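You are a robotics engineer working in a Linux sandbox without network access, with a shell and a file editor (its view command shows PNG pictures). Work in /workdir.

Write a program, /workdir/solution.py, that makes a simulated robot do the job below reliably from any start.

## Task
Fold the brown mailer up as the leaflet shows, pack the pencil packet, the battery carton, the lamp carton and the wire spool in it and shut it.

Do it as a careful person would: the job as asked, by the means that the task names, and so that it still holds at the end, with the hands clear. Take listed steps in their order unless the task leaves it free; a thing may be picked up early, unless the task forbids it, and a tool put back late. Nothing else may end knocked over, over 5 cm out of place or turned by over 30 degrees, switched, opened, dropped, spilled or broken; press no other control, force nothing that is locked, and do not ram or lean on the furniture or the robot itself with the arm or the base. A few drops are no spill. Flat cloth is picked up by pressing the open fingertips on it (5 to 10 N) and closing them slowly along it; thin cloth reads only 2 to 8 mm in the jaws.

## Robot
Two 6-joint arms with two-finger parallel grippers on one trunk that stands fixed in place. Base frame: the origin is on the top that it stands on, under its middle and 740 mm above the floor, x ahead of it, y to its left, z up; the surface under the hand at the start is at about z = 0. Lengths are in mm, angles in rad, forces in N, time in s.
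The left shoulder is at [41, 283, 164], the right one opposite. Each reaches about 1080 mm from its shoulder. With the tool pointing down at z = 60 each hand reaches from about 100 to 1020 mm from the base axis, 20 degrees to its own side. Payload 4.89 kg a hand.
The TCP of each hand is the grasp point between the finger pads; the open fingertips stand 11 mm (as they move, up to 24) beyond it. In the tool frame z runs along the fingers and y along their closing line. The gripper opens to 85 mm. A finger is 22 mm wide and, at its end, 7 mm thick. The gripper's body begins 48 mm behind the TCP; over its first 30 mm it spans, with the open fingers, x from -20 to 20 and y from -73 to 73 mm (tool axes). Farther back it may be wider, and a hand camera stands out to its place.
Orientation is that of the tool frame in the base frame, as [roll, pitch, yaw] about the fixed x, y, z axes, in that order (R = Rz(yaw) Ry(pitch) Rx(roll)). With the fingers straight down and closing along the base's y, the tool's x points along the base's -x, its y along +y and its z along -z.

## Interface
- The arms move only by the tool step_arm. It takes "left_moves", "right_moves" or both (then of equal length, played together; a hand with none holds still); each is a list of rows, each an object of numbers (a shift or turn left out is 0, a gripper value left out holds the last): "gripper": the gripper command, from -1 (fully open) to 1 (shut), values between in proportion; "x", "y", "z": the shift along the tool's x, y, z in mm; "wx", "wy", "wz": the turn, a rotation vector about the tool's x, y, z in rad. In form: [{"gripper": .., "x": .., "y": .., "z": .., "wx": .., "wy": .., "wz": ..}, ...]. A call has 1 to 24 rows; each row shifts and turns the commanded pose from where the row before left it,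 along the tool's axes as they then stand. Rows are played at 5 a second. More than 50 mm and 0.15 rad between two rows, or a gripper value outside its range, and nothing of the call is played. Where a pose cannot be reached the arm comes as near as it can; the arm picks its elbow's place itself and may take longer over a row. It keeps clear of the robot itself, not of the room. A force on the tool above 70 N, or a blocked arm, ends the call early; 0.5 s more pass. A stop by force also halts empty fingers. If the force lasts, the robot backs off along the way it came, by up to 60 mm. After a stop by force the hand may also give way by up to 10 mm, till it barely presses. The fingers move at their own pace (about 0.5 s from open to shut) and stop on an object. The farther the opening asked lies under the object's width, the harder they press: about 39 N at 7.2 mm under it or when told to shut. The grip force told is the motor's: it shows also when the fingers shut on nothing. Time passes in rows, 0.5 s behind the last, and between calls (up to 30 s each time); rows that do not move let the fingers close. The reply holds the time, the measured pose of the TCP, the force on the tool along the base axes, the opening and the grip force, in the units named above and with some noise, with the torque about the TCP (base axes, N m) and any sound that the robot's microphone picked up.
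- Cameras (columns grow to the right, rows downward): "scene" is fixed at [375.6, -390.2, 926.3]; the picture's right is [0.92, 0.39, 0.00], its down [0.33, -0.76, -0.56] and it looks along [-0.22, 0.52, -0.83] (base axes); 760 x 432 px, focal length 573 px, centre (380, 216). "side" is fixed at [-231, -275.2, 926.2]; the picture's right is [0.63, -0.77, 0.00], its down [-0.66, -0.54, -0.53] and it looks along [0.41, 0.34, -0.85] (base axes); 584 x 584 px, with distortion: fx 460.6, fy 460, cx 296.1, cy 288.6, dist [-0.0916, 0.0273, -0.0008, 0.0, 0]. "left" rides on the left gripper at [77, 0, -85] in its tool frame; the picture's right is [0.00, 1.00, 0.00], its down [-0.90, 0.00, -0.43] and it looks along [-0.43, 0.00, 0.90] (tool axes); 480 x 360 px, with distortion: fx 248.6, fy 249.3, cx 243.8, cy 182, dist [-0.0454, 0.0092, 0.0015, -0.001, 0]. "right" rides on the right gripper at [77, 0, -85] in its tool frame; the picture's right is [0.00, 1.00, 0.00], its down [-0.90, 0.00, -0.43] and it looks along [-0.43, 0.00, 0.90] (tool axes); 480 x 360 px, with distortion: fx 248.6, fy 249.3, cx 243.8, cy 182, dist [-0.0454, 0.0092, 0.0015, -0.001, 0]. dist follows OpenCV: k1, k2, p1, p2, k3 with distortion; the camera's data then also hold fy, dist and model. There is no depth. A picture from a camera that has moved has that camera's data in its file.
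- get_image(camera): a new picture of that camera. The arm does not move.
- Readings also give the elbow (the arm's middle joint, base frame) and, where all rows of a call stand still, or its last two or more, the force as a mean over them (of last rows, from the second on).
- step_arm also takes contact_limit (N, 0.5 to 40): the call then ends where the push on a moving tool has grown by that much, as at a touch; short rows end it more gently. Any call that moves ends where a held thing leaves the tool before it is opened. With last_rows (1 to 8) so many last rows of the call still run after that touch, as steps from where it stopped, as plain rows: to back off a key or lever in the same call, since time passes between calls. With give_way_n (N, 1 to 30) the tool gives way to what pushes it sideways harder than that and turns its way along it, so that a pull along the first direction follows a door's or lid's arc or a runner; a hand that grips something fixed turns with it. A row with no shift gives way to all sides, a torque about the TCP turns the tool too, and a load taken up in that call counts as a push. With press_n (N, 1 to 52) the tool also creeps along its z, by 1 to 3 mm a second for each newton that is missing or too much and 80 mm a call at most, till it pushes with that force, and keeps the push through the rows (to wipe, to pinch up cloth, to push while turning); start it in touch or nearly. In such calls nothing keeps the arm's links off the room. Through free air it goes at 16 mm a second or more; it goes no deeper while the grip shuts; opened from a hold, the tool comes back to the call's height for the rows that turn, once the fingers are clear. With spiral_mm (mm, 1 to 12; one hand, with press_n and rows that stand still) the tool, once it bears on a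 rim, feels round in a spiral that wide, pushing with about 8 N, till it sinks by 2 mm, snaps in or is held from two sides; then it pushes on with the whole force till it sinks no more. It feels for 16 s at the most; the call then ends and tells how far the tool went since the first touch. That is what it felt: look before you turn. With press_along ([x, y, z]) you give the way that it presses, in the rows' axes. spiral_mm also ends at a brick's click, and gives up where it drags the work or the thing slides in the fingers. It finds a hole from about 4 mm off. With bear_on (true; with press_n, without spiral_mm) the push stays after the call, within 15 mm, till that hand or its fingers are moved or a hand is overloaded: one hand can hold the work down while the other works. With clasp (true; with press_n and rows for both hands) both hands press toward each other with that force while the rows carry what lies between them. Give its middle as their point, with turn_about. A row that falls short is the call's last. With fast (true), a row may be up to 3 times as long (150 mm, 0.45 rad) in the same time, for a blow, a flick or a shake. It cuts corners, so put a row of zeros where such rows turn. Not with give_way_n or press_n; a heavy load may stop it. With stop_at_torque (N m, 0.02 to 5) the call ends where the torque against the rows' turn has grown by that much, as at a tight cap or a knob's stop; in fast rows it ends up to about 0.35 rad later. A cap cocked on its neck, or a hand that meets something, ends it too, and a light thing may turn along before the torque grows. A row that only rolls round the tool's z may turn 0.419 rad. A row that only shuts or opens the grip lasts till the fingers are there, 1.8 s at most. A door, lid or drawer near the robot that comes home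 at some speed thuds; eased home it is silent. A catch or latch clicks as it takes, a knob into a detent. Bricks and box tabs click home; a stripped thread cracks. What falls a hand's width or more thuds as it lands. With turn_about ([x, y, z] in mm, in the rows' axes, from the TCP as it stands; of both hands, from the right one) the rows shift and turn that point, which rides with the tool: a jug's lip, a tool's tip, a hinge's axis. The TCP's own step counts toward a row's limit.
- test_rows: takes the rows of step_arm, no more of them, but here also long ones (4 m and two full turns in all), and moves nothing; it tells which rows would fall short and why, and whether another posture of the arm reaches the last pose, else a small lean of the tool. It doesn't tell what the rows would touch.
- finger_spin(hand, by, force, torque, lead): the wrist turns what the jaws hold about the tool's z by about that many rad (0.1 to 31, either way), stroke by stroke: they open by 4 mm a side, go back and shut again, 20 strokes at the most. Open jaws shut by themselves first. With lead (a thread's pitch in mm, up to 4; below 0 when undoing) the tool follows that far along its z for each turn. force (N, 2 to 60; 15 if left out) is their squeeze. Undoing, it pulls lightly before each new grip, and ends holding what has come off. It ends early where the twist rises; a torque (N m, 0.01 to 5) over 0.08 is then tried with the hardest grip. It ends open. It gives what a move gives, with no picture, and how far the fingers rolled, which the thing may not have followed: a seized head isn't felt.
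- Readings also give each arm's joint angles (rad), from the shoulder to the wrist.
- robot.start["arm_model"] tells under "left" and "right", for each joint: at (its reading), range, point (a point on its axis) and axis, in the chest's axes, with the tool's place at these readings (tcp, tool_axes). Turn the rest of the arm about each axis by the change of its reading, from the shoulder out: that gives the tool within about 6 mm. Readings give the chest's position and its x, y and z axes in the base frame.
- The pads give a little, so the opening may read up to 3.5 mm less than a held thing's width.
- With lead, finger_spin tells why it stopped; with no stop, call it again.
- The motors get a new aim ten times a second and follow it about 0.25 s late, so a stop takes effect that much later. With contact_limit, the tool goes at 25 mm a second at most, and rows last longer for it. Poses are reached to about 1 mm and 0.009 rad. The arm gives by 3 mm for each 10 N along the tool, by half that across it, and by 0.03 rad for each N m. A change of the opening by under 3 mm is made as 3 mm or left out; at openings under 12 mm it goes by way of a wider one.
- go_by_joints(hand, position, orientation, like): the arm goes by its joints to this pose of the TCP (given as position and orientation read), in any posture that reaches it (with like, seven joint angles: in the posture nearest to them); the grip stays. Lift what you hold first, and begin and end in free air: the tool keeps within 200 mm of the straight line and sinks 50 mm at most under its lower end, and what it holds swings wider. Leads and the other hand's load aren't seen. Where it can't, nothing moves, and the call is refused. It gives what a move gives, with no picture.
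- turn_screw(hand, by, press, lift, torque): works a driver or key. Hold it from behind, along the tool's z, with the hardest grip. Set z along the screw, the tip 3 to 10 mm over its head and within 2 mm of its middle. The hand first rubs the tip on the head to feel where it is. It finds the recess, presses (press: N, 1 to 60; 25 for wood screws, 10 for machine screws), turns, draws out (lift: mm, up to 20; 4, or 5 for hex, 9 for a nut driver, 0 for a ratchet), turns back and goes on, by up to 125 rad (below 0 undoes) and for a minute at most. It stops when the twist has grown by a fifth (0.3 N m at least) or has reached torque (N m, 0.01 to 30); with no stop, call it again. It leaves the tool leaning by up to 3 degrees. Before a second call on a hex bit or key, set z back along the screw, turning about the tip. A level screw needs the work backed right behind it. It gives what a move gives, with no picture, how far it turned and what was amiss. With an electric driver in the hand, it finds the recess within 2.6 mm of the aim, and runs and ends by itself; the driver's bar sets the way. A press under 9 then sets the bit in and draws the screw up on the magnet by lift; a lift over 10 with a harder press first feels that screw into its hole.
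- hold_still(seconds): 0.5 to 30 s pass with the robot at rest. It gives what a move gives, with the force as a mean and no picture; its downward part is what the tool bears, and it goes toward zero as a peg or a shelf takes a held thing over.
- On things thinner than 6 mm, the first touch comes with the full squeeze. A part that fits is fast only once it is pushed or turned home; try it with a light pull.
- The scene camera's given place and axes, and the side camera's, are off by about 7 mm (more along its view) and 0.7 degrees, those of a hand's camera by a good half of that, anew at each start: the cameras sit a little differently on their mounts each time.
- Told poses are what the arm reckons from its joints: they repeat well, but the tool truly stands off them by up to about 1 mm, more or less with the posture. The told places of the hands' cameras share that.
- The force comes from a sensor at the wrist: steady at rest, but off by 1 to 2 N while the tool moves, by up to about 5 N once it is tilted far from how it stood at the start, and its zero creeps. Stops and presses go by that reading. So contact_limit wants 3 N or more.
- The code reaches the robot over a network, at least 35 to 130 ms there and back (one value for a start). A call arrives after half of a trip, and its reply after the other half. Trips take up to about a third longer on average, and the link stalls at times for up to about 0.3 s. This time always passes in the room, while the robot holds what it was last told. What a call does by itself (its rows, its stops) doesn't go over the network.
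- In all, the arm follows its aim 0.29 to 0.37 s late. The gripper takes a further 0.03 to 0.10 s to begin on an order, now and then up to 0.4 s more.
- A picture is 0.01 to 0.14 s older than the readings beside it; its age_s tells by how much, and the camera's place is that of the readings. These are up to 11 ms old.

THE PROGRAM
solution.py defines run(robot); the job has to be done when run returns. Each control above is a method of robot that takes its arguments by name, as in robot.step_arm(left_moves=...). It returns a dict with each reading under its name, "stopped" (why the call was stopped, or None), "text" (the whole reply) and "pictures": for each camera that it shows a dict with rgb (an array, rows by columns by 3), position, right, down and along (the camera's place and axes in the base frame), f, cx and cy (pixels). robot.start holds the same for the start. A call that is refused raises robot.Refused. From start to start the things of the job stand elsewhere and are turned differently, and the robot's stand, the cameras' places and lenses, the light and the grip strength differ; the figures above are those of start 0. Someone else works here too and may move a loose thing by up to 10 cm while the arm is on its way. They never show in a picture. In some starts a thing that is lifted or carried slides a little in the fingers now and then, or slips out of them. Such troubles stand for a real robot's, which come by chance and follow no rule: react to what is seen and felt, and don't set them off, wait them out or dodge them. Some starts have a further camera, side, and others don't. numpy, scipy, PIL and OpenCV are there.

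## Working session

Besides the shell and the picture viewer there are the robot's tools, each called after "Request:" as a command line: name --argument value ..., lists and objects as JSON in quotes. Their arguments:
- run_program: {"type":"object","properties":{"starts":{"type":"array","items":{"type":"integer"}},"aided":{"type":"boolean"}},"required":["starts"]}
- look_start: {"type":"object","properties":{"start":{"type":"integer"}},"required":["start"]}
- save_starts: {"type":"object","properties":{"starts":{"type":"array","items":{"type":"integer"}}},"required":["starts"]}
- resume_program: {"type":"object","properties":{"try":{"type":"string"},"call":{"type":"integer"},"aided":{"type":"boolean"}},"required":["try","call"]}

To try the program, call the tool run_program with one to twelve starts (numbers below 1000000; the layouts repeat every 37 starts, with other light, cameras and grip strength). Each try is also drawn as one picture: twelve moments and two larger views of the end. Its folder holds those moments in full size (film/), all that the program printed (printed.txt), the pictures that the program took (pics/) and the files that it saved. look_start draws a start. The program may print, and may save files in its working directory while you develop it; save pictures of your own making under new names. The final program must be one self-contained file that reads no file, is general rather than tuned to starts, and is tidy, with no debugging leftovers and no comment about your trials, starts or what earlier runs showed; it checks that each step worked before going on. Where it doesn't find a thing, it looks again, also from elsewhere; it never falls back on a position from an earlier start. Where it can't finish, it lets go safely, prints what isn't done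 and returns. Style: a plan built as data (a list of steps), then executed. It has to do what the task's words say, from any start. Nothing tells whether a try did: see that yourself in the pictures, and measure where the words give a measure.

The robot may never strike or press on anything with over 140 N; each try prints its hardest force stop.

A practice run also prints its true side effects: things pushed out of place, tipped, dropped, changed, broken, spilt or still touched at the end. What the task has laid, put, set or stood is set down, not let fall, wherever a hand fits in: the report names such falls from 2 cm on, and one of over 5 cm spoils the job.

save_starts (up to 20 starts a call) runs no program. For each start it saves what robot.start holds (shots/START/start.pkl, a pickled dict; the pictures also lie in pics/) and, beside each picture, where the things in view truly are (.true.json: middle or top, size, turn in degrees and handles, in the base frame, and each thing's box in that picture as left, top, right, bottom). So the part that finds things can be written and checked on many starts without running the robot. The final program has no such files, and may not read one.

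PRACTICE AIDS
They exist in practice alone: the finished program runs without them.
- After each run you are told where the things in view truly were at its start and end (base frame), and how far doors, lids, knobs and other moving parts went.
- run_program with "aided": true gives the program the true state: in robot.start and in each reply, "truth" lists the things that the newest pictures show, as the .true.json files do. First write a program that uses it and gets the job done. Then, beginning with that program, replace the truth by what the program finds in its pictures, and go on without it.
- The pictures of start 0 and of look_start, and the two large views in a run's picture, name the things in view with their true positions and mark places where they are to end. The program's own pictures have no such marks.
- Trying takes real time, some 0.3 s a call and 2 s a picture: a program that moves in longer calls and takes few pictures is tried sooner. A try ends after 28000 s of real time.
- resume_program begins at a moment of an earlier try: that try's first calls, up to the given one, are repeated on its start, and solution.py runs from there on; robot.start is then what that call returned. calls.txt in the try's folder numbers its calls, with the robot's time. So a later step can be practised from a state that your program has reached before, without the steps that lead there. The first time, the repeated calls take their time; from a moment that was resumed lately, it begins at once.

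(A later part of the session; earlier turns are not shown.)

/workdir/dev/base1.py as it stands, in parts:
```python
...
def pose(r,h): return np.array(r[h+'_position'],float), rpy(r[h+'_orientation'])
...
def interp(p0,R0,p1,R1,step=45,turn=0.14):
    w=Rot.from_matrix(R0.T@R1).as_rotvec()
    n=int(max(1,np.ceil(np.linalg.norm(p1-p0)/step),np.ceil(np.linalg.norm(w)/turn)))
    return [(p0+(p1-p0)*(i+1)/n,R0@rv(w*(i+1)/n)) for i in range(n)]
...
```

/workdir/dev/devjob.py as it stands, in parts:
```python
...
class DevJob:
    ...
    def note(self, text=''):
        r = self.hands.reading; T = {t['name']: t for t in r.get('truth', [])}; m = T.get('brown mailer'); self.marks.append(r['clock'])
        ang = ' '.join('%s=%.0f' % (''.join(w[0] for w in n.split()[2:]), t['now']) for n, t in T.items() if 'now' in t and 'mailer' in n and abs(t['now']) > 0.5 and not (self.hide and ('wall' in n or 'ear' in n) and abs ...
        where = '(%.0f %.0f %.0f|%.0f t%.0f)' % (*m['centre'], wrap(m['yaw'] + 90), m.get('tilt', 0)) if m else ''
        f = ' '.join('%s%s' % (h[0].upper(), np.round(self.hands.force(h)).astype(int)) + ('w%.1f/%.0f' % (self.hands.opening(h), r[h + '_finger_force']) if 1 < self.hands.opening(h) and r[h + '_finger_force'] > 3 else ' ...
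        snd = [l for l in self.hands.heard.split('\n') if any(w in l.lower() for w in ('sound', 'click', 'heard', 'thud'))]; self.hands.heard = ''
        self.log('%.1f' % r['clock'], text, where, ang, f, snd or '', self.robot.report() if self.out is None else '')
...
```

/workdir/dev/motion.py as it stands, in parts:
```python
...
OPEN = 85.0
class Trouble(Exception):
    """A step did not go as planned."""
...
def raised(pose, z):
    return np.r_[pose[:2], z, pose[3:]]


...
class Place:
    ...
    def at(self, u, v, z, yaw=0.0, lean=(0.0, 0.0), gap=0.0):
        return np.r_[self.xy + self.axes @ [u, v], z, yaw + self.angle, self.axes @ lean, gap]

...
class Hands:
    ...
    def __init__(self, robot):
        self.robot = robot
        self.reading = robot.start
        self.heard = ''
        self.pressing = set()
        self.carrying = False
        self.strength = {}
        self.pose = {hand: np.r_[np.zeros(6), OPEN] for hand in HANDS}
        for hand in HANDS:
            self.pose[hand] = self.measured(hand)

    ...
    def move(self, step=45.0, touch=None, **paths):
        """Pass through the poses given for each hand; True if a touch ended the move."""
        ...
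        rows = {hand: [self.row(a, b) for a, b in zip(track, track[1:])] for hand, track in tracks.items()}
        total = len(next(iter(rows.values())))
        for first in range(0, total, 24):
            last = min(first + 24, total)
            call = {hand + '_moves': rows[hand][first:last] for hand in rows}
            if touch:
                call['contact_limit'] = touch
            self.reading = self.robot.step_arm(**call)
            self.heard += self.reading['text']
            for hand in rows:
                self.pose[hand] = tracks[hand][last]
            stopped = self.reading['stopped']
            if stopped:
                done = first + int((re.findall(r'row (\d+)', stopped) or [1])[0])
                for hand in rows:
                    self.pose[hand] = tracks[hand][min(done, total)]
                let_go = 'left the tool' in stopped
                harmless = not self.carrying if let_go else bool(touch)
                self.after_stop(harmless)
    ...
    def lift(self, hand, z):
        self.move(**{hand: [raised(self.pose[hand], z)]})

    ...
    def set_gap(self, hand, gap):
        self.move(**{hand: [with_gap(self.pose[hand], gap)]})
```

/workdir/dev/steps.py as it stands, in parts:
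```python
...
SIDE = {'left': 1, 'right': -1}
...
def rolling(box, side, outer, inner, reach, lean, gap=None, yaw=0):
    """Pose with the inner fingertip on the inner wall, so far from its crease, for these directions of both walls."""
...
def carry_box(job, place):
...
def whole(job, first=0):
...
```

```bash
cd /workdir; cat dev/steps.py
```

```text
# ---------------------------------------------------------------- folding

FINGER = 11.0           # half the width of a finger
FLAT_PLACE = Place(115, 196, -12)
BACK_PLACE = Place(185, 194, -14)
WALL_PLACE = Place(263, 194, -14)
PACK_PLACE = Place(245, 62, -18)
SHUT_PLACE = Place(270, 105, -6)
SIDE = {'left': 1, 'right': -1}


job_note = lambda text: None


def other(hand):
    return 'right' if hand == 'left' else 'left'


def by_edge(pose, side=1):
    """Shift a pose so that the fingertips' edge away from the camera (-1) or toward it (1) is at its point."""
    return np.r_[pose[:3] - side * FINGER * attitude(pose)[:, 0], pose[3:]]


def resting(pose):
    """Raise a leaning pose so that the lowest corner of the shut fingertips is at its height."""
    axes = attitude(pose)
    return raised(pose, pose[2] + FINGER * abs(axes[2, 0]) + 7.5 * abs(axes[2, 1]))


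def rub_up(hands, hand, crease, length, yaw, force, first, top):
    """Lift a flat flap by rubbing a fingertip up its edge; crease.u points out along the flap.

    A first short stroke leaves the edge standing off the table, so that the finger has a safe hold for the
    second. Gives how much farther out than expected the edge was felt."""
    def finger(out, z):
        return crease.at(FINGER + out, 0, z, yaw)

    def push():
        return (hands.force(hand) - zero)[:2] @ crease.axes[:, 0]

    hands.travel(80, **{hand: finger(length + 8, 20)})
    zero = hands.force(hand)
    shift, rest = 0.0, 0
    for _ in range(5):
        reach = length + shift + (5 if rest else 8)
        hands.move(step=8, **{hand: [finger(reach, hands.pose[hand][2]), finger(reach, 4), finger(reach, 1.5 if rest else -1)]})
        low = hands.measured(hand)[2]
        while push() < force - 1:
            reach -= min(2.0, (force - push()) / 4)
            if reach < length - 14:
                raise Trouble('the edge of the card was not felt')
            hands.move(step=3, **{hand: [finger(reach, low - 0.1)]})
        if not rest:
            shift = crease.local(hands.measured(hand))[0] - FINGER - length
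        job_note('bite %.1f shift %.1f' % (length + shift - reach, shift))
        radius = (reach - shift) / unit(rest)[0]
        angles = np.arange(rest + 5, (top if rest else first) + 1, 5)
        hands.move(step=length / 10, **{hand: [finger(*radius * unit(a) + (shift, low - radius * unit(rest)[1])) for a in angles]})
        job_note('rubbed')
        if push() < 1.5:
            force += 1
        elif rest:
            return shift
        else:
            rest = 5
    raise Trouble('the flap kept slipping off the finger')


def push_over(length, top):
    """(distance from the crease, height) of a fingertip that slips behind a lifted flap and pushes it over."""
    radius = 0.73 * length
    arc = [radius * unit(angle) + 1.5 * unit(angle - 90) + (0, 1.5) for angle in np.linspace(90, top, int(top - 80) // 10 + 1)]
    return [(0.33 * length, radius + 1), (0.13 * length, radius)] + arc


def slide_blank(job):
    """Draw the flat blank to where both hands reach its tuck flap, clear of the leaflet and the tray."""
    hands = job.hands
    for _ in range(5):
        box = job.box
        goal = np.array([357 - 0.4 * max(box.angle, 0) - 291 * unit(box.angle)[0], 200 - 0.6 * box.angle])
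        shift = goal - box.xy
        if abs(shift[0]) < 9 and abs(shift[1]) < 16:
            return
        spots = [box.at(u, v, 20, 45 - box.angle) for u, v in ((160, -55), (160, 0), (160, 55), (192, -113), (192, 113), (205, 0))]
        start = min(spots, key=lambda spot: np.linalg.norm(spot[:2] + shift / 2 - (250, 100)))
        hands.travel(120, right=start)
        start[2] = hands.press('right', 12)
        hands.move(step=15, right=[start + np.r_[shift * 1.2, np.zeros(5)]])
        hands.lift('right', 30)
        job.note('dragged %s' % shift.round())
        job.survey()
    raise Trouble('the blank could not be drawn into place')


def lift_flap(job):
    hands, box = job.hands, job.box
    v = np.clip(-20 - 1.2 * box.angle, -40, 10)
    hands.travel(60, right=resting(box.at(156, v, 30, 90, (-17, -20))))
    hands.press('right')
    box = job.box = box.shifted(rub_up(hands, 'left', box.shifted(237, v), 54, 0, 10, 25, 55), 0)
    job.note('flap lifted')
    crease = box.shifted(237 + FINGER, v)
    hands.move(step=12, left=[crease.at(d, np.interp(d, [-10, 30], [25, 0]), z) for d, z in push_over(54, 110)])
    job.note('flap pushed')
    hands.move(step=15, left=[crease.at(30, 25, 45), crease.at(30, 25, 75)])


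def stand_back(job):
    """Take the blank by its tuck flap, draw it into place, and break the creases of the lid and the back wall."""
    hands = job.hands

    def holding(wall, lid, gap=0.0, drawn=6, place=None):
        u, z = (59.3, 1.5) + 63.1 * unit(wall) + 114.6 * unit(lid)
        return backed((place or job.box).at(u, 35, z, -90, (0.25 * wall, 0), gap), drawn)

    def draw(goal, lid, holder, force):
        hands.lift('right', 25)
        hands.move(step=15, left=[holding(0, lid, place=job.box.toward(goal, share)) for share in np.linspace(0.2, 1, 5)],
                   right=np.linspace(hands.pose['right'], resting(holder), 6)[1:])
        job.box = goal
        hands.press('right', force)
        job.note('placed')

    hands.travel(75, left=job.box.at(245, 35, 7, -90, gap=70))
    hands.move(step=4, left=[holding(0, 0, gap) for gap in (30, 18)])
    hands.grip('left', 1.5, 6)
    job.note('flap gripped')
    draw(FLAT_PLACE, 0, FLAT_PLACE.at(80, -55, 25, 30, (-6, -15)), 14)
    hands.move(step=15, left=[holding(0, lid) for lid in np.linspace(7.5, 90, 12)])
    job.note('lid up')
    hands.move(step=15, left=[holding(0, lid) for lid in (80, 70, 60, 55)])
    draw(BACK_PLACE, 55, BACK_PLACE.at(-15, -45, 25, 20, (-19, 0)), 30)
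    way = np.linspace((0, 55), (82, 112), 10)
    hands.move(step=15, left=[holding(*angles) for angles in way[1:]])
    job.note('cranked')
    hands.move(step=15, left=[holding(*angles) for angles in np.linspace(way[-1], (36, 74), 6)[1:]])
    job.note('back')
    hands.set_gap('left', 24)
    hands.move(left=[holding(36, 74, 24, 30), holding(36, 76, 24, 70)])
    job.note('let go')


def push_back_wall(job):
    """Push the lid upright from behind, slide down it, and press the back wall over; the right hand stays the lid."""
    hands, box = job.hands, job.box

    def behind(angle, reach, lean, yaw=-140):
        along, normal = np.insert(unit(angle), 1, 0), np.insert(unit(angle - 90), 1, 0)
        return against(box, (59.3, 35, 1.5) + reach * along, normal, yaw, (lean, 0), 0)

    directions = np.cumsum([job.folds[name] for name in ('back wall', 'lid', 'tuck flap')])
    u, z = (59.3, 1.5) + sum(length * unit(angle) for length, angle in zip((63.1, 114.6, 54), directions))
    rising = [box.at(u + 30, 35, z - 24, -110, (0, 0)), box.at(118, 35, 186, -125, (14, 0)), box.at(100, 35, 180, -140, (28, 0))]
    hands.move(left=[raised(rising[0], z + 30)])
    hands.move(step=20, left=rising)
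    job.note('upright')
    hands.move(step=15, left=[box.at(u, 35, z, -135, (lean, 0)) for u, z, lean in ((107, 110, 30), (118, 65, 27), (121, 36, 24))])
    job.note('slid down')
    way = [behind(angle, 50, *np.linspace((24, -135), (32, -150), 5)[min(index, 4)]) for index, angle in enumerate(np.linspace(56, 164, 12))]
    hands.move(step=10, left=way)
    job.note('wall pushed')
    hands.move(step=12, left=way[-2:2:-1])
    hands.move(step=12, left=[behind(78, 75, 34), behind(66, 120, 30), behind(62, 170, 18), behind(60, 225, 0), behind(62, 270, 0)])
    job.note('wall left')


def shove_box(job):
    """Push the box out to where both hands reach its walls, with the open fingers at the foot of the back wall."""
    hands, box = job.hands, job.box

    def pushing(place, u):
        return place.at(u, -12, 7, 0, (-6, 0), 70)

    hands.lift('right', 15)
    hands.move(right=[box.at(10, -40, 15, 0, (-6, 0), 30), pushing(box, 36)])
    hands.move(left=[TABLE.at(390, 210, 285, -90)])
    hands.move(step=15, right=[pushing(box.toward(WALL_PLACE, share), 47) for share in np.linspace(0, 1, 5)])
    box = job.box = WALL_PLACE
    hands.move(right=[pushing(box, 20)])
    hands.move(left=[TABLE.at(350, 320, 255, -60)])
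    job.note('shoved')


def raise_front_wall(job):
    hands, box = job.hands, job.box
    hands.move(right=[box.at(-90, -110, 80, 90), box.at(-120, -90, 80, 180)])
    hands.travel(250, left=box.at(17, 13, 25, -12, (4, 10)))
    hands.press('left', 36, 8 * box.axes[:, 0])
    job.note('held')
    box = job.box = box.shifted(-rub_up(hands, 'right', box.shifted(-59, -55, 180), 60.5, 0, 13, 25, 55), 0)
    way = []
    for d, z in push_over(60.5, 166):
        share = np.interp(d, [-10, 30], [1, 0])
        way.append(box.at(-59 - FINGER - d, -55 - 15 * share, z + 2 * share, 180, (0, -18 * share)))
    hands.move(step=10, right=way)
    job.note('wall pushed')
    hands.move(step=12, right=way[-2:1:-1])
    hands.move(step=3, right=[way[1], way[0]])
    hands.move(right=[way[0] + [-10, -20, 40, 0, 0, 0, 0]])
    job.note('wall left')


def hold_floor(job, hand):
    """Stand the shut fingers on the floor of the box, on their own side, and press."""
    hands = job.hands
    hands.travel(95, **{hand: job.box.at(2, 48 if hand == 'left' else -142, 25)})
    hands.press(hand, 30)


def backed(pose, distance):
    """The pose drawn back along the fingers."""
    return np.r_[pose[:3] - distance * attitude(pose)[:, 2], pose[3:]]


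def against(box, point, normal, yaw, lean, overlap=30.0):
    """Pose of shut fingers that touch a panel at a point; normal points from the panel to them."""
    pose = box.at(*point, yaw, lean)
    normal = np.r_[box.axes @ normal[:2], normal[2]]
    x, y, z = attitude(pose).T @ normal
    pose[:3] += normal * (1.5 + FINGER * abs(x) + 7.5 * abs(y) + overlap * max(z, 0))
    return pose


# The yaw and the lean (along u, outward) of the hand that folds an ear: as it starts, and from half way on.
EAR_ATTITUDES = {('right', -1): ((90, 0, 5), (0, 0, 14)), ('right', 1): ((90, -10, 28), (0, 0, 12)),
                 ('left', -1): ((0, 31, 0), (0, 20, 4)), ('left', 1): ((90, -12, 28), (0, 0, 4))}


def fold_ear(job, hand, end):
    """Push an ear round its upright crease till it nearly lies on its wall; end is -1 in front, 1 at the back."""
    hands, box, side = job.hands, job.box, SIDE[hand]
    first, last = np.array(EAR_ATTITUDES[hand, end]) * (-side, 1, side)
    up, inward, out = np.array([[end * 0.34, 0, 0.94], [-end * 0.94, 0, 0.34], [0, side, 0]])

    def finger(angle):
        along, normal = unit(angle) @ [out, inward], unit(angle - 90) @ [out, inward]
        point = (end * 59, side * 94.5, 1.5) + np.interp(angle, [0, 60, 100, 140], [40, 24, 16, 9]) * up + 42 * along
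        yaw, *lean = first + np.interp(angle, [10, 80], [0, 1]) * (last - first)
        return against(box, point, normal, yaw, lean, 16)

    start = finger(-26)
    hands.lift(hand, 110)
    hands.travel(110, **{hand: backed(start, 70) if end > 0 else start})
    hands.move(step=15, **{hand: [start] + [finger(angle) for angle in np.linspace(-5, 162, 11)]})
    job.note('ear pushed')
    hands.move(step=15, **{hand: [finger(angle) for angle in (145, 128, 110, 90, 68)] + [backed(finger(60), 80)]})
    job.note('ear left')


def rolling(box, side, outer, inner, reach, lean, gap=None, yaw=0):
    """Pose with the inner fingertip on the inner wall, so far from its crease, for these directions of both walls."""
    point = 62.8 * unit(outer) + 7.5 * unit(outer + 12) + reach * unit(inner) + 1.5 * unit(inner - 90) + (0, 1.5)
    point += np.interp(inner, [140, 165], [np.interp(yaw, [0, 45], [7.5, FINGER]), 0]) * unit(-lean)
    gap = (1.5 - point[0]) / unit(lean)[0] if gap is None else gap
    d, z = point + gap / 2 * unit(-lean)
    return box.at(0, side * (98.2 + d), z, -side * yaw, (0, side * lean), gap)


def raise_side(job, hand):
    hands, box, side = job.hands, job.box, SIDE[hand]
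    shift = rub_up(hands, hand, box.shifted(0, side * 168.5, side * 90), 60, -180 * side, 8, 40, 50)
    box = job.box = box.shifted(0, side * shift)
    job.note('side lifted %.1f' % shift)
    way = [(0, 56, 47, 14, 0, 90), (0, 60, 42, 22, 0, 90), (0, 64, 36, 28, 0, 90), (0, 68, 26, 28, 0, 90), (15, 83, 25, 28, 0, 90), (30, 98, 24, 28, 0, 90),
           (42, 110, 24, 28, 0, 45), (55, 121, 24, 28, 0), (70, 138, 29, 28, 40), (82, 154, 33, 28, 42), (90, 170, 33, 27), (90, 190, 34, 20)]
    for point in way:
        if hands.move(step=10, **{hand: [rolling(box, side, *point)]}): raise Trouble('jam')
        job.note(str(point))


def square_walls(job):
    """Draw the two left ears together with the open fingertips, which stands both walls upright, and bear on them."""
    hands, box = job.hands, job.box

    def tips(gap, clear):
        return box.at(0, 101, np.interp(gap, [10, 23, 46, 67, 85], [49.5, 53.5, 61, 65, 67]) + clear, -90, (0, -8), gap)

    hands.move(left=[raised(hands.pose['left'], 90), tips(OPEN, 25)])
    hands.move(step=5, left=[tips(OPEN, 5), tips(OPEN, -5)])
    job.note('landed')
    for gaps in np.split(np.linspace(81, 13, 18), 3):
        hands.move(left=[tips(gap, -5) for gap in gaps])
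        job.note('drawn')
    hands.pressing.add('left')


def sink_side(job, hand):
    """Swing the inner wall down and squeeze it near the floor, so that its tabs slide to their slots."""
    hands, box, side = job.hands, job.box, SIDE[hand]
    for point in ((205, 40, 14), (218, 45, 8), (230, 49, 3), (240, 52, 0)):
        hands.move(step=10, **{hand: [rolling(box, side, 90, *point)]}); job.note(str(point))
    for gap, middle in ((31, 84.2), (26, 86.5), (21, 88), (17, 90), (0, 94.5)):
        hands.move(step=10, **{hand: [box.at(0, side * middle, 15, gap=gap)]}); job.note(str(gap))
    hands.move(step=3, **{hand: [box.at(0, side * 95, 15), box.at(0, side * 95, 7)]}); job.note('dragged down')


def click_side(job, hand):
    hands, box, side = job.hands, job.box, SIDE[hand]
    hands.set_gap(hand, 16)
    job.note('opened')
    hands.move(step=8, **{hand: [box.at(0, side * 66, 15, gap=OPEN)]})
    job.note('opened')
    if hand == 'right': hands.lift('left', 100)
    hands.lift(hand, 80)
    hands.move(**{hand: [box.at(0, side * 87, 80)]})
    hands.move(step=3, **{hand: [box.at(0, side * 87, 55)]})
    job.note('pressed')
    hands.lift(hand, 80)


def carry_box(job, place):
    hands, box = job.hands, job.box
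    hands.move(right=[box.at(0, -94.5, 80, gap=36)])
    hands.move(step=20, right=[box.at(0, -94.5, 32, gap=36)])
    hands.grip('right', 6, 13)
    job.note('gripped')
    hands.move(step=15, right=[box.toward(place, share).at(0, -94.5, 32.5) for share in np.linspace(0, 1, 5)])
    job.box = place
    hands.move(step=3, right=[place.at(0, -94.5, 25)])
    hands.pressing.add('right')
    job.note('moved')


def flatten_ear(job, end):
    """Press a left ear flat on its upright wall, so that it springs back no farther than square."""
    hands, box = job.hands, job.box

    def finger(angle):
        axes = np.array([[0, 1, 0], [-end, 0, 0]])
        point = (end * 59, 94.5, 24) + 42 * unit(angle) @ axes
        return against(box, point, unit(angle - 90) @ axes, 0, (-18 * end, 4), 0)

    hands.travel(90, left=finger(48))
    hands.move(step=15, left=[finger(angle) for angle in np.linspace(60, 176, 8)])
    job.note('ear pushed')
    hands.move(step=15, left=[finger(angle) for angle in (150, 128, 110, 90, 68)] + [raised(finger(60), 90)])
    job.note('ear left')


ITEMS = {'pencil packet': (94, 32, 17), 'lamp carton': (60, 36, 18), 'battery carton': (53, 30, 19), 'wire spool': (40, 40, 19)}


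def pack(job, name, u, v, tilt, more=0, turned=0):
    hands, box = job.hands, job.box
    width = ITEMS[name][1]
    item = job.find(name)

    def holding(place, z, gap=0.0):
        return resting(place.at(0, 0, z, 0, (-tilt - more * (place is item), 0), gap))

    hands.travel(110, left=holding(item, 60, width + 12))
    item = job.find(name)
    hands.move(left=[holding(item, 60, width + 12)])
    hands.move(step=15, left=[holding(item, 8, width + 12)])
    hands.grip('left', width - 4, width + 3)
    job.note('gripped ' + name)
    hands.carrying = True
    hands.lift('left', 110)
    hands.move(left=[holding(box.shifted(-60, v - 40), 110), holding(box.shifted(u, v, turned), 85)])
    job.shot('left', 'held'); job.note('over')
    hands.move(step=20, left=[holding(box.shifted(u, v, turned), 14)])
    hands.move(step=3, touch=4, left=[holding(box.shifted(u, v, turned), 3)])
    job.note('down %.1f' % hands.pose['left'][2])
    hands.carrying = False
    hands.move(left=[np.r_[hands.pose['left'][:6], width + 9]])
    hands.lift('left', 90)
    job.shot('left', 'laid')
    hands.move(left=[TABLE.at(150, -90, 150, -70, gap=OPEN)])


def spread(job):
    """Push the two packed things apart with the backs of the fingers."""
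    hands, box = job.hands, job.box

    def between(z, gap):
        return box.at(14, -1, z, 0, (-7, 0), gap)

    hands.move(left=[between(90, 0)])
    hands.move(step=15, left=[between(14, 0)])
    hands.move(left=[between(14, gap) for gap in (20, 40, 64)])
    job.note('spread')
    hands.move(left=[between(14, 50)])
    hands.lift('left', 90)


HINGE = np.array([61.0, 64.6])      # the lid's crease on the upright back wall
LID = 114.6


def hold_lid(job, hand):
    """Slip the fingers down over the tuck flap and take the lid by its end, upright."""
    hands, box, side = job.hands, job.box, SIDE[hand]

    def over(u, z, gap):
        return box.at(u, side * 58, z, -90 * side, (0, 8 * side), gap)

    top = HINGE[1] + LID
    hands.travel(top + 70, **{hand: over(82, top + 70, OPEN)})
    hands.move(step=15, **{hand: [over(82, top + 25, OPEN)]})
    hands.move(step=5, **{hand: [over(72, top + 20, 45), over(HINGE[0], top + 15, 16)]})
    hands.move(step=6, **{hand: [over(HINGE[0], top - 11, 16)]})
    hands.grip(hand, 1.5, 6)
    hands.move(step=2, **{hand: [over(HINGE[0], top - 14, 0)]})
    job.note('lid held')


def fold_wing(job, hand):
    """Push a wing of the upright lid round its crease and press it flat on the lid."""
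    hands, box, side = job.hands, job.box, SIDE[hand]
    axes = np.array([[0, side, 0], [-1, 0, 0]])

    def finger(angle):
        point = (HINGE[0], side * 87, HINGE[1] + 68) + 41 * unit(angle) @ axes
        lean = (np.interp(angle, [30, 120], [0, -18]), side * np.interp(angle, [60, 150], [20, 12]))
        return against(box, point, unit(angle - 90) @ axes, 0, lean, 18)

    hands.travel(190, **{hand: finger(-28)})
    hands.move(step=15, **{hand: [finger(angle) for angle in np.linspace(-8, 178, 12)]})
    job.note('wing pushed')
    hands.move(step=15, **{hand: [finger(angle) for angle in (150, 128, 110, 90, 72)] + [box.at(45, side * 135, 150, 0, (0, side * 8))]})
    hands.move(**{hand: [box.at(62, side * 120, 215), box.at(70, side * 105, 250)]})
    job.note('wing left')


def leave_lid(job, hand):
    hands = job.hands
    hands.move(**{hand: [np.r_[hands.pose[hand][:6], 50]]})
    hands.lift(hand, 250)


def flap_point(lid, flap, reach):
    """(u, z) of a point on the tuck flap, for these directions of the lid and the flap."""
    return HINGE + LID * unit(lid) + reach * unit(flap)


def steady_box(job):
    """Bear on the outer edge of the left wall, clear of the lid's way."""
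    hands, box = job.hands, job.box
    hands.travel(110, left=box.at(-10, 102, 80, -90, (0, 24)))
    hands.move(step=3, left=[box.at(-10, 102, 58, -90, (0, 24))])
    hands.pressing.add('left')
    job.note('steadied')


def bend_flap(job):
    """With the right fingers on the tuck flap alone, tip the lid back and the flap forward."""
    hands, box = job.hands, job.box

    def holding(lid, flap, gap=0.0, reach=26):
        u, z = flap_point(lid, flap, reach)
        return box.at(u, -40, z, 90, (90 - flap, 0), gap)

    hands.move(right=[np.r_[hands.pose['right'][:6], 16]])
    hands.move(step=10, right=[holding(90, 90, 16)])
    hands.grip('right', 1.5, 6)
    job.note('flap held')
    steady_box(job)
    hands.move(step=14, right=[holding(90 - 62 * share, 90 + 56 * share) for share in np.linspace(0.125, 1, 8)])
    job.note('flap bent')
    hands.move(step=14, right=[holding(lid, flap) for lid, flap in ((45, 140), (60, 135), (75, 135))])
    hands.move(right=[holding(75, 135, 40)])
    hands.move(right=[holding(75, 135, 40, 85)])
    job.note('flap left')


def closing(box, lid, bend, reach, lean):
    """Pose with one fingertip on the outside of the bent tuck flap and the other behind or on the lid."""
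    point = flap_point(lid, lid + bend, reach) + 1.5 * unit(lid + bend - 90)
    across = unit(-lean)
    slope = across @ unit(lid - 90)
    gap = min(62.0, (1.5 - (point - HINGE) @ unit(lid - 90)) / max(slope, 0.01))
    u, z = point + gap / 2 * across
    return box.at(u, -25, z, 90, (lean, 0), gap)


def shut_lid(job):
    hands, box = job.hands, job.box
    way = [(62, 50, 40, 10), (80, 60, 40, 10), (95, 66, 40, 10), (108, 76, 40, 8), (118, 90, 39, 4), (126, 102, 37, -2), (135, 110, 35, -8), (145, 112, 33, -14), (153, 112, 31, -18), (159, 111, 29, -20)]
    first = closing(box, *way[0]) + np.r_[box.axes @ (28, 0), np.zeros(5)]
    hands.travel(255, right=first)
    for point in way:
        hands.move(step=10, right=[closing(box, *point)]); job.note(str(point))


def seat_lid(job):
    """Press the lid home with the rear fingertip, then with the shut fingers behind its front edge."""
    hands, box = job.hands, job.box

    def on_lid(lid, along, lean, gap):
        u, z = HINGE + along * unit(lid) + 1.5 * unit(lid - 90) - gap / 2 * unit(-lean)
        return box.at(u, -25, z, 90, (lean, 0), gap)

    for point in ((162, 78, -20, 46), (165, 80, -14, 52), (170, 84, -7, 58), (175, 88, 0, 62), (178, 88, 0, 62), (181, 88, 0, 62)):
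        hands.move(step=8, right=[on_lid(*point)]); job.note(str(point))
    hands.lift('right', 90)
    job.note('off')


PARK = {'left': TABLE.at(400, 400, 288), 'right': TABLE.at(400, -120, 288)}
VIEWS = {'left': [TABLE.at(230, 200, 280, 0, (15, 0), OPEN), TABLE.at(230, 110, 260, -90, gap=OPEN), TABLE.at(250, 170, 250, -165, (-10, 0), OPEN)],
         'right': [TABLE.at(240, 130, 250, 170, (-10, 0), OPEN), TABLE.at(230, 190, 260, 90, gap=OPEN), TABLE.at(215, 150, 280, 0, (15, 0), OPEN)]}


def come_out(job):
    """Bring the hands over the leaflet and out from under the shelf."""
    hands = job.hands
    hands.move(**{hand: [raised(hands.pose[hand], 288)] for hand in HANDS})
    hands.move(left=[TABLE.at(400, 260, 288)], right=[PARK['right']])
    hands.try_grip()


def calibrate(job):
    hands = job.hands
    for hand in HANDS:
        for view in VIEWS[hand]:
            hands.move(**{hand: [view]})
            job.shot(hand, 'cal')
        if hand == 'left':
            hands.move(left=[TABLE.at(340, 260, 288, -60), PARK['left']])


def whole(job, first=0):
    hands = job.hands

    def front():
        job.look('right', 'back'); raise_front_wall(job); job.look('right', 'front')

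    def right_ears():
        hold_floor(job, 'left'); fold_ear(job, 'right', -1); fold_ear(job, 'right', 1); job.look('right', 'rears')

    def left_ears():
        hands.travel(120, left=job.box.at(0, 90, 120)); hold_floor(job, 'right'); job.look('left', 'rears'); fold_ear(job, 'left', -1); fold_ear(job, 'left', 1); job.look('left', 'ears')

    def right_side():
        hands.lift('right', 60); hold_floor(job, 'left'); job.look('right', 'ears'); raise_side(job, 'right'); square_walls(job); sink_side(job, 'right'); click_side(job, 'right'); job.look('left', 'right')

    def carry():
        carry_box(job, PACK_PLACE); job.look('left', 'carried'); flatten_ear(job, -1); flatten_ear(job, 1); job.look('left', 'flat')

    def left_side():
        raise_side(job, 'left'); sink_side(job, 'left'); click_side(job, 'left'); job.look('left', 'tray')

    def ready():
        box = job.box
        hands.move(left=[TABLE.at(330, 330, 200, -45)])
        hands.move(step=3, right=[raised(hands.pose['right'], 32.5)])
        hands.move(step=15, right=[box.toward(SHUT_PLACE, s).at(0, -94.5, 32.5) for s in (.25, .5, .75, 1)])
        hands.move(right=[np.r_[hands.pose['right'][:6], 24]]); hands.lift('right', 90); box = job.box = SHUT_PLACE
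        hands.move(right=[box.at(0, -180, 130), TABLE.at(360, -130, 230, -60), TABLE.at(440, -50, 290, -60)])
        job.look('left', 'ready'); hands.move(left=[job.box.at(-80, 0, 130)])

    def packing():
        pack(job, 'pencil packet', 8, 31, 0); pack(job, 'battery carton', 24, -33, 9); spread(job); job.items()
        pack(job, 'lamp carton', 25, 7, 9); pack(job, 'wire spool', -20, -27, -14, -6, 8); job.look('left', 'packed'); job.items()
        hands.move(left=[job.box.at(0, 150, 250, -45)], right=[job.box.at(90, -170, 220, 0)])

    def wings():
        hold_lid(job, 'left'); fold_wing(job, 'right'); leave_lid(job, 'left'); hands.move(left=[job.box.at(60, 170, 250, 0)]); job.look('left', 'wing')
        hands.move(left=[job.box.at(70, 170, 200, 0)]); hold_lid(job, 'right'); fold_wing(job, 'left'); hands.move(left=[job.box.at(40, 170, 220, 0)]); job.look('left', 'wings'); job.items()

    def shut():
        bend_flap(job); shut_lid(job); seat_lid(job); box = job.box
        hands.move(right=[box.at(-42, -25, 80, 90)]); hands.move(step=3, right=[box.at(-42, -25, 60.5, 90)]); job.note('pressed'); hands.lift('right', 100)
        hands.lift('left', 100); hands.move(right=[box.at(60, -150, 150, 0)]); job.look('left', 'shut')

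    plan = [('start', lambda: (come_out(job), calibrate(job))), ('slide', lambda: slide_blank(job)), ('flap', lambda: lift_flap(job)), ('lid', lambda: stand_back(job)), ('back', lambda: (job.look_from('left', TABLE.at(345, 205, 262, -90), 'plate'), push_back_wall(job))), ('shove', lambda: shove_box(job)),
            ('front', front), ('rears', right_ears), ('ears', left_ears), ('right', right_side), ('carry', carry), ('left', left_side), ('ready', ready), ('packed', packing), ('wings', wings), ('shut', shut)]
    names = [n for n, _ in plan]
    for name, step in plan[names.index(first) + 1 if first else 0:]:
        step(); job.note('== ' + name); job.check(name)
```

```bash
cd /workdir; cat dev/devjob.py
```

```text
np.set_printoptions(suppress=True, linewidth=200)


class Counter:
    def __init__(self, robot): self._r = robot; self.calls = 0; self.start = robot.start; self.Refused = robot.Refused
    def __getattr__(self, name):
        f = getattr(self._r, name)
        def call(*a, **k):
            self.calls += name != 'report'
            return f(*a, **k)
        return call


class DevJob:
    hide = True
    def check(self, name):
        st = dict(calls=self.robot.calls, pose={h: p.tolist() for h, p in self.hands.pose.items()}, box=[*self.box.xy.tolist(), self.box.angle], strength=self.hands.strength)
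        if self.out: open(name + '.state', 'w').write(repr(st)); self.log('CHECK', name, 'call', self.robot.calls)
    def resume(self, st):
        self.robot.calls = st['calls']; self.hands.pose = {h: np.array(p) for h, p in st['pose'].items()}; self.box = Place(*st['box']); self.hands.strength = st.get('strength', dict(left=17, right=17))
    def __init__(self, robot, out=None):
        robot = Counter(robot); globals()['job_note'] = self.note
        self.robot = robot; self.hands = Hands(robot); self.out = out; self.box = None; self.marks = []; self.folds = {'back wall': 0, 'lid': 0, 'tuck flap': 0}
        self.verbose = False; inner = self.hands.move
        def move(*a, **k):
            before = {t['name']: t for t in self.hands.reading.get('truth', [])}
            try: return inner(*a, **k)
            finally:
                for t in self.hands.reading.get('truth', []):
                    b = before.get(t['name'])
                    if b and (t['name'] in ITEMS and not self.hands.carrying or t['name'] in ('brown mailer', 'goods tray', 'mailer leaflet')) and np.linalg.norm(np.subtract(t['centre'], b['centre'])) > 12 and min(self.hands.pose[h][2] for h in k if h in HANDS) > 34:
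                        self.log('JUMP', self.robot.calls, t['name'], b['centre'], b['yaw'], t['centre'], t['yaw'], {h: self.hands.pose[h][:3].round() for h in k if h in HANDS})
                if self.verbose:
                    H = self.hands
                    self.note('   ' + ' '.join('%s%s%s w%.1f' % (h[0], np.round(H.pose[h][:3], 1), np.round(H.measured(h)[:3] - H.pose[h][:3], 1), H.opening(h)) for h in HANDS if h in k or np.linalg.norm(H.force(h)) > 4) + ' ' + (H.reading['stopped'] or '')[:self.verbose])
        self.hands.move = move
    def log(self, *a):
        print(*a, file=self.out, flush=True)
    def true_box(self):
        t = [t for t in self.hands.reading['truth'] if t['name'] == 'brown mailer'][0]
        return Place(*t['centre'][:2], wrap(t['yaw'] + 90))
    def find(self, name):
        if self.hands.pose['left'][1] > -60: self.hands.move(left=[TABLE.at(150, -90, 150, -70, gap=OPEN)])
        T = [t for t in self.shot('left', 'item')['truth'] if t['name'] == name] or [t for t in self.pic('side')['truth'] if t['name'] == name]
        t = T[0]
        return Place(*t['centre'][:2], -90 + wrap(t['yaw'] + 90, 180) if 'spool' not in name else 20)
    def shot(self, hand, tag):
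        r = self.pic(hand, '%03d_%s_%s' % (self.robot.calls, hand[0], tag) if self.out else None)
        self.truth_of(r)
        return r
    def truth_of(self, r):
        if any(t['name'] == 'brown mailer' for t in r['truth']): self.box = self.true_box()
        self.folds.update({t['name'][13:]: t['now'] for t in r['truth'] if 'now' in t})
    def look_from(self, hand, pose, tag):
        self.hands.move(**{hand: [pose]}); self.shot(hand, tag); self.note('look ' + tag)
    def survey(self):
        self.hands.move(right=[VIEWS['right'][-1]]); self.shot('right', 'survey')
    def look(self, hand, tag):
        self.hands.travel(110, **{hand: self.box.at(8, SIDE[hand] * 145, 170, 0, (4, 0))})
        was = self.box; self.shot(hand, tag); self.note('look %s off %s %.0f' % (tag, np.round(was.local(self.box.xy)), self.box.angle - was.angle))
    def items(self):
        self.log('   ', *['%s%s z%d a%d' % (t['name'][:3], np.round(self.true_box().local(t['centre'])).astype(int), t['centre'][2], round(wrap(t['yaw'] - self.box.angle, 180))) for t in sorted(self.hands.reading['truth'], key=lambda t: t['name']) if t['name'] in ITEMS])
    def note(self, text=''):
        r = self.hands.reading; T = {t['name']: t for t in r.get('truth', [])}; m = T.get('brown mailer'); self.marks.append(r['clock'])
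        ang = ' '.join('%s=%.0f' % (''.join(w[0] for w in n.split()[2:]), t['now']) for n, t in T.items() if 'now' in t and 'mailer' in n and abs(t['now']) > 0.5 and not (self.hide and ('wall' in n or 'ear' in n) and abs(t['now'] - 90) < 6.5))
        where = '(%.0f %.0f %.0f|%.0f t%.0f)' % (*m['centre'], wrap(m['yaw'] + 90), m.get('tilt', 0)) if m else ''
        f = ' '.join('%s%s' % (h[0].upper(), np.round(self.hands.force(h)).astype(int)) + ('w%.1f/%.0f' % (self.hands.opening(h), r[h + '_finger_force']) if 1 < self.hands.opening(h) and r[h + '_finger_force'] > 3 else '') for h in HANDS)
        snd = [l for l in self.hands.heard.split('\n') if any(w in l.lower() for w in ('sound', 'click', 'heard', 'thud'))]; self.hands.heard = ''
        self.log('%.1f' % r['clock'], text, where, ang, f, snd or '', self.robot.report() if self.out is None else '')
    def pic(self, cam, name=None):
        import pickle
        r = self.robot.get_image(camera=cam)
        if name:
            pickle.dump(dict(r, pose=dict(self.hands.pose), reading={k: v for k, v in self.hands.reading.items() if k not in ('pictures', 'truth')}, guess=self.box and (*self.box.xy, self.box.angle)), open(name + '.pkl', 'wb'))
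        if 'truth' in r: self.hands.reading['truth'] = r['truth']
        return r
```

```bash
cd /workdir; sed -n '/^def run(robot)/,$p' solution.py; cat runs/077*/log.txt | cut -c1-220; ls runs | tail -20
```

```text
def run(robot):
    job = DevJob(robot, open('log.txt', 'w')); hands = job.hands
    job.resume({'calls': 148, 'pose': {'left': [301.8410406721598, 326.7575051452221, 170.0, -14.0, 3.881182905103986, -0.9676875823986709, 0.0], 'right': [225.36268227739916, 48.00916307760914, -7.857142857142857, -14.0, 0.0, 0.0, 0.0]}, 'box': [259.0, 188.0, -14.0], 'strength': {'left': 17.1, 'right': 17.5}})
    try:
        box=job.box=Place(259,188,-14)
        for h in HANDS: hands.pose[h]=np.r_[hands.pose[h][:6], 13 if h=='left' else rolling(box,-1,90,190,34,20)[6]]; hands.pose[h]=hands.measured(h)
        hands.pose['left'][2]-=3; hands.pressing.add('left')
        def tab(t):
            T={x['name'][13:]:x['now'] for x in hands.reading.get('truth',[]) if 'now' in x}
            for c in ('side','scene','left','right'): T.update({x['name'][13:]:x['now'] for x in job.pic(c)['truth'] if 'now' in x})
            o,a,b=[T.get('right '+n,np.nan) for n in('outer wall','wall top','inner wall')]
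            p=np.array([98.2,1.5])+62.8*unit(o)+7.5*unit(o+a)+63.5*unit(o+a+b)
            job.log('%.1f'%hands.reading['clock'],t,o,a,b,'tab',p.round(1),T.get('front wall'),T.get('back wall'),'w',hands.opening('right'),hands.reading['right_finger_force'],hands.force('right'),hands.force('left'),'click' in hands.heard)
        tab('start')
        hands.move(left=[raised(with_gap(hands.pose['left'],17),hands.pose['left'][2]+2.5)]); tab('eased')
        for point in ((205, 40, 14), (218, 45, 8), (230, 49, 3), (240, 52, 0)):
            hands.move(step=10, right=[rolling(box, -1, 90, *point)])
        for gap,mid in((31,84.2),(26,86.5),(21,88),(17,90),(0,94.5)):
            hands.move(step=10,right=[box.at(0,-mid,15,gap=gap)])
        tab('0')
        hands.set_gap('right',13)
        hands.move(left=[raised(with_gap(hands.pose['left'],25),hands.pose['left'][2]+2.5)]); tab('eased')
        for gap in (9,13,9):
            hands.set_gap('right',gap); tab(gap)
        hands.move(step=3,right=[box.at(0,-95,6,gap=9)]); tab('drag')
        hands.move(step=3,right=[box.at(0,-95,16,gap=13)]); hands.set_gap('right',6); tab('6')
        hands.move(step=3,right=[box.at(0,-95,2,gap=6)]); tab('drag')
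        hands.move(step=3,right=[box.at(0,-95,8,gap=6)])
        for gap in (16,30):
            hands.set_gap('right',gap); tab(gap)
        hands.lift('left',100); tab('left off')
    except Trouble as e:
        job.log('TROUBLE', e, [l[:260] for l in hands.reading['text'].split('\n') if not l.startswith(('left_','right_','chest','clock'))][:3]); job.note('trouble')
350.9 start 90.4 50.9 39.7 tab [28.4 67.9] None None w 42.0 0.8 [-0.6 -1.8  3.7] [0.4 1.6 6.7] False
352.3 eased 90.4 51.0 39.6 tab [28.4 67.9] None None w 42.0 0.6 [-0.6 -1.9  3.8] [-0.3  0.8  3.6] False
366.7 0 90.0 69.8 110.2 tab [91.2  3.4] None None w 9.2 15.4 [ 0.6 -1.1  4.6] [0.7 0.2 4.6] False
369.7 eased 89.9 69.3 109.4 tab [89.7  3.5] None None w 13.6 0.2 [0.  0.6 0.7] [0.  0.7 1.6] False
371.2 9 89.9 69.2 109.5 tab [89.8  3.5] None None w 10.4 2.3 [-0.2 -0.4  0.5] [0.  0.8 3. ] False
373.2 13 89.9 69.3 109.4 tab [89.7  3.5] None None w 13.2 0.1 [0.1 0.7 0.5] [0.  0.9 3.4] False
374.6 9 89.9 69.3 109.5 tab [89.9  3.5] None None w 10.4 3.6 [-0.2  0.8  0.4] [-0.1  0.8  3.7] False
376.6 drag 89.9 69.3 109.6 tab [90.   3.5] 90.9 None w 10.4 3.4 [-0.1 -0.2  5.8] [-0.1  1.1  4.3] False
379.7 6 90.0 70.4 109.7 tab [91.2  3.3] None None w 9.2 13.6 [ 0.   0.3 -0.2] [0.  0.8 4.3] False
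382.5 drag 90.0 80.7 99.6 tab [91.1  2. ] None 89.9 w 9.2 8.1 [ 0.  -0.9 11. ] [0.  0.5 4.6] True
385.3 16 89.6 80.7 98.5 tab [89.9  2.1] None 89.9 w 15.6 0.1 [0.2 0.3 0.3] [0.1 0.1 4.3] True
386.9 30 89.6 80.7 98.5 tab [89.9  2.1] None 89.9 w 30.0 0.0 [0.3 0.4 0.2] [0.  0.2 4.2] True
388.4 left off 89.6 80.7 98.5 tab [89.9  2.1] 91.2 89.9 w 29.6 0.1 [0.4 0.2 0.3] [ 0.5 -0.1 -0.2] True
061_start19
061_start4
062_start4
063_start0
063_start19
063_start4
064_start4
065_start4
066_start4
067_start4
068_start4
069_start4
070_start4
071_start4
072_start4
073_start4
074_start4
075_start4
076_start4
077_start4
```

```bash
cd /workdir/dev; python3 - <<'E'
import re
s=open('steps.py').read()
a=s.index('def square_walls(job):'); b=s.index('def carry_box(job')
new='''def on_ears(box, gap, sunk):
    """Pose of the left fingertips on the top edges of both left ears, so far apart."""
    return box.at(0, 101, np.interp(gap, [10, 23, 46, 67, 85], [49.5, 53.5, 61, 65, 67]) - sunk, -90, (0, -8), gap)


def square_walls(job):
    """Draw the two left ears together with the open fingertips, which stands both walls upright, and bear on them."""
    hands, box = job.hands, job.box
    hands.move(left=[raised(hands.pose['left'], 90), on_ears(box, OPEN, -25)])
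    hands.move(step=5, left=[on_ears(box, OPEN, -5), on_ears(box, OPEN, 5)])
    job.note('landed')
    hands.move(left=[on_ears(box, gap, 5) for gap in np.linspace(81, 13, 18)])
    job.note('drawn')
    hands.move(left=[on_ears(box, 17, 3.7)])
    hands.pressing.add('left')


def sink_side(job, hand):
    """Swing the inner wall down, squeeze it so that its tabs slide to their slots, and draw it down into them."""
    hands, box, side = job.hands, job.box, SIDE[hand]
    clicks = hands.clicks
    hands.move(step=10, **{hand: [rolling(box, side, 90, *point) for point in ((205, 40, 14), (218, 45, 8), (230, 49, 3), (240, 52, 0))]})
    job.note('swung')
    for gap, middle in ((31, 84.2), (26, 86.5), (21, 88), (17, 90), (0, 94.5)):
        hands.move(step=10, **{hand: [box.at(0, side * middle, 15, gap=gap)]})
    job.note('squeezed')
    for push in (14, 16, 19, 23):
        hands.set_gap(hand, 14)
        if hand == 'right':
            hands.move(left=[on_ears(box, 25, 3.7)])
            hands.pressing.add('left')
        hands.move(step=4, **{hand: [box.at(0, side * 95, 17, gap=14)]})
        gap = max(0.0, 11.5 - 7.2 * push / hands.strength[hand])
        hands.set_gap(hand, gap)
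        job.note('pinched')
        hands.move(step=3, **{hand: [box.at(0, side * 95, 2, gap=gap)]})
        job.note('dragged down')
        hands.move(step=3, **{hand: [box.at(0, side * 95, 7, gap=gap)]})
        if hands.clicks > clicks:
            return
    raise Trouble(f'the tabs of the {hand} side did not click')


def click_side(job, hand):
    """Let go of the finished side wall and press its tabs right home."""
    hands, box, side = job.hands, job.box, SIDE[hand]
    hands.set_gap(hand, 16)
    hands.move(step=8, **{hand: [box.at(0, side * 89, 15, gap=32)]})
    job.note('opened')
    if hand == 'right':
        hands.lift('left', 100)
    hands.lift(hand, 80)
    hands.move(**{hand: [box.at(0, side * 87, 80)]})
    hands.move(step=3, **{hand: [box.at(0, side * 87, 55)]})
    job.note('pressed')
    hands.lift(hand, 80)


'''
s=s[:a]+new+s[b:]
open('steps.py','w').write(s)
m=open('motion.py').read()
m=m.replace("        self.heard = ''\n","        self.heard = ''\n        self.clicks = 0\n")
m=m.replace("            self.heard += self.reading['text']\n","            self.heard += self.reading['text']\n            self.clicks += self.reading['text'].count('click')\n")
open('motion.py','w').write(m)
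E
./mk 065_start4 ears <<'E'
whole(job,'ears')
E
```

```text
(no output)
```

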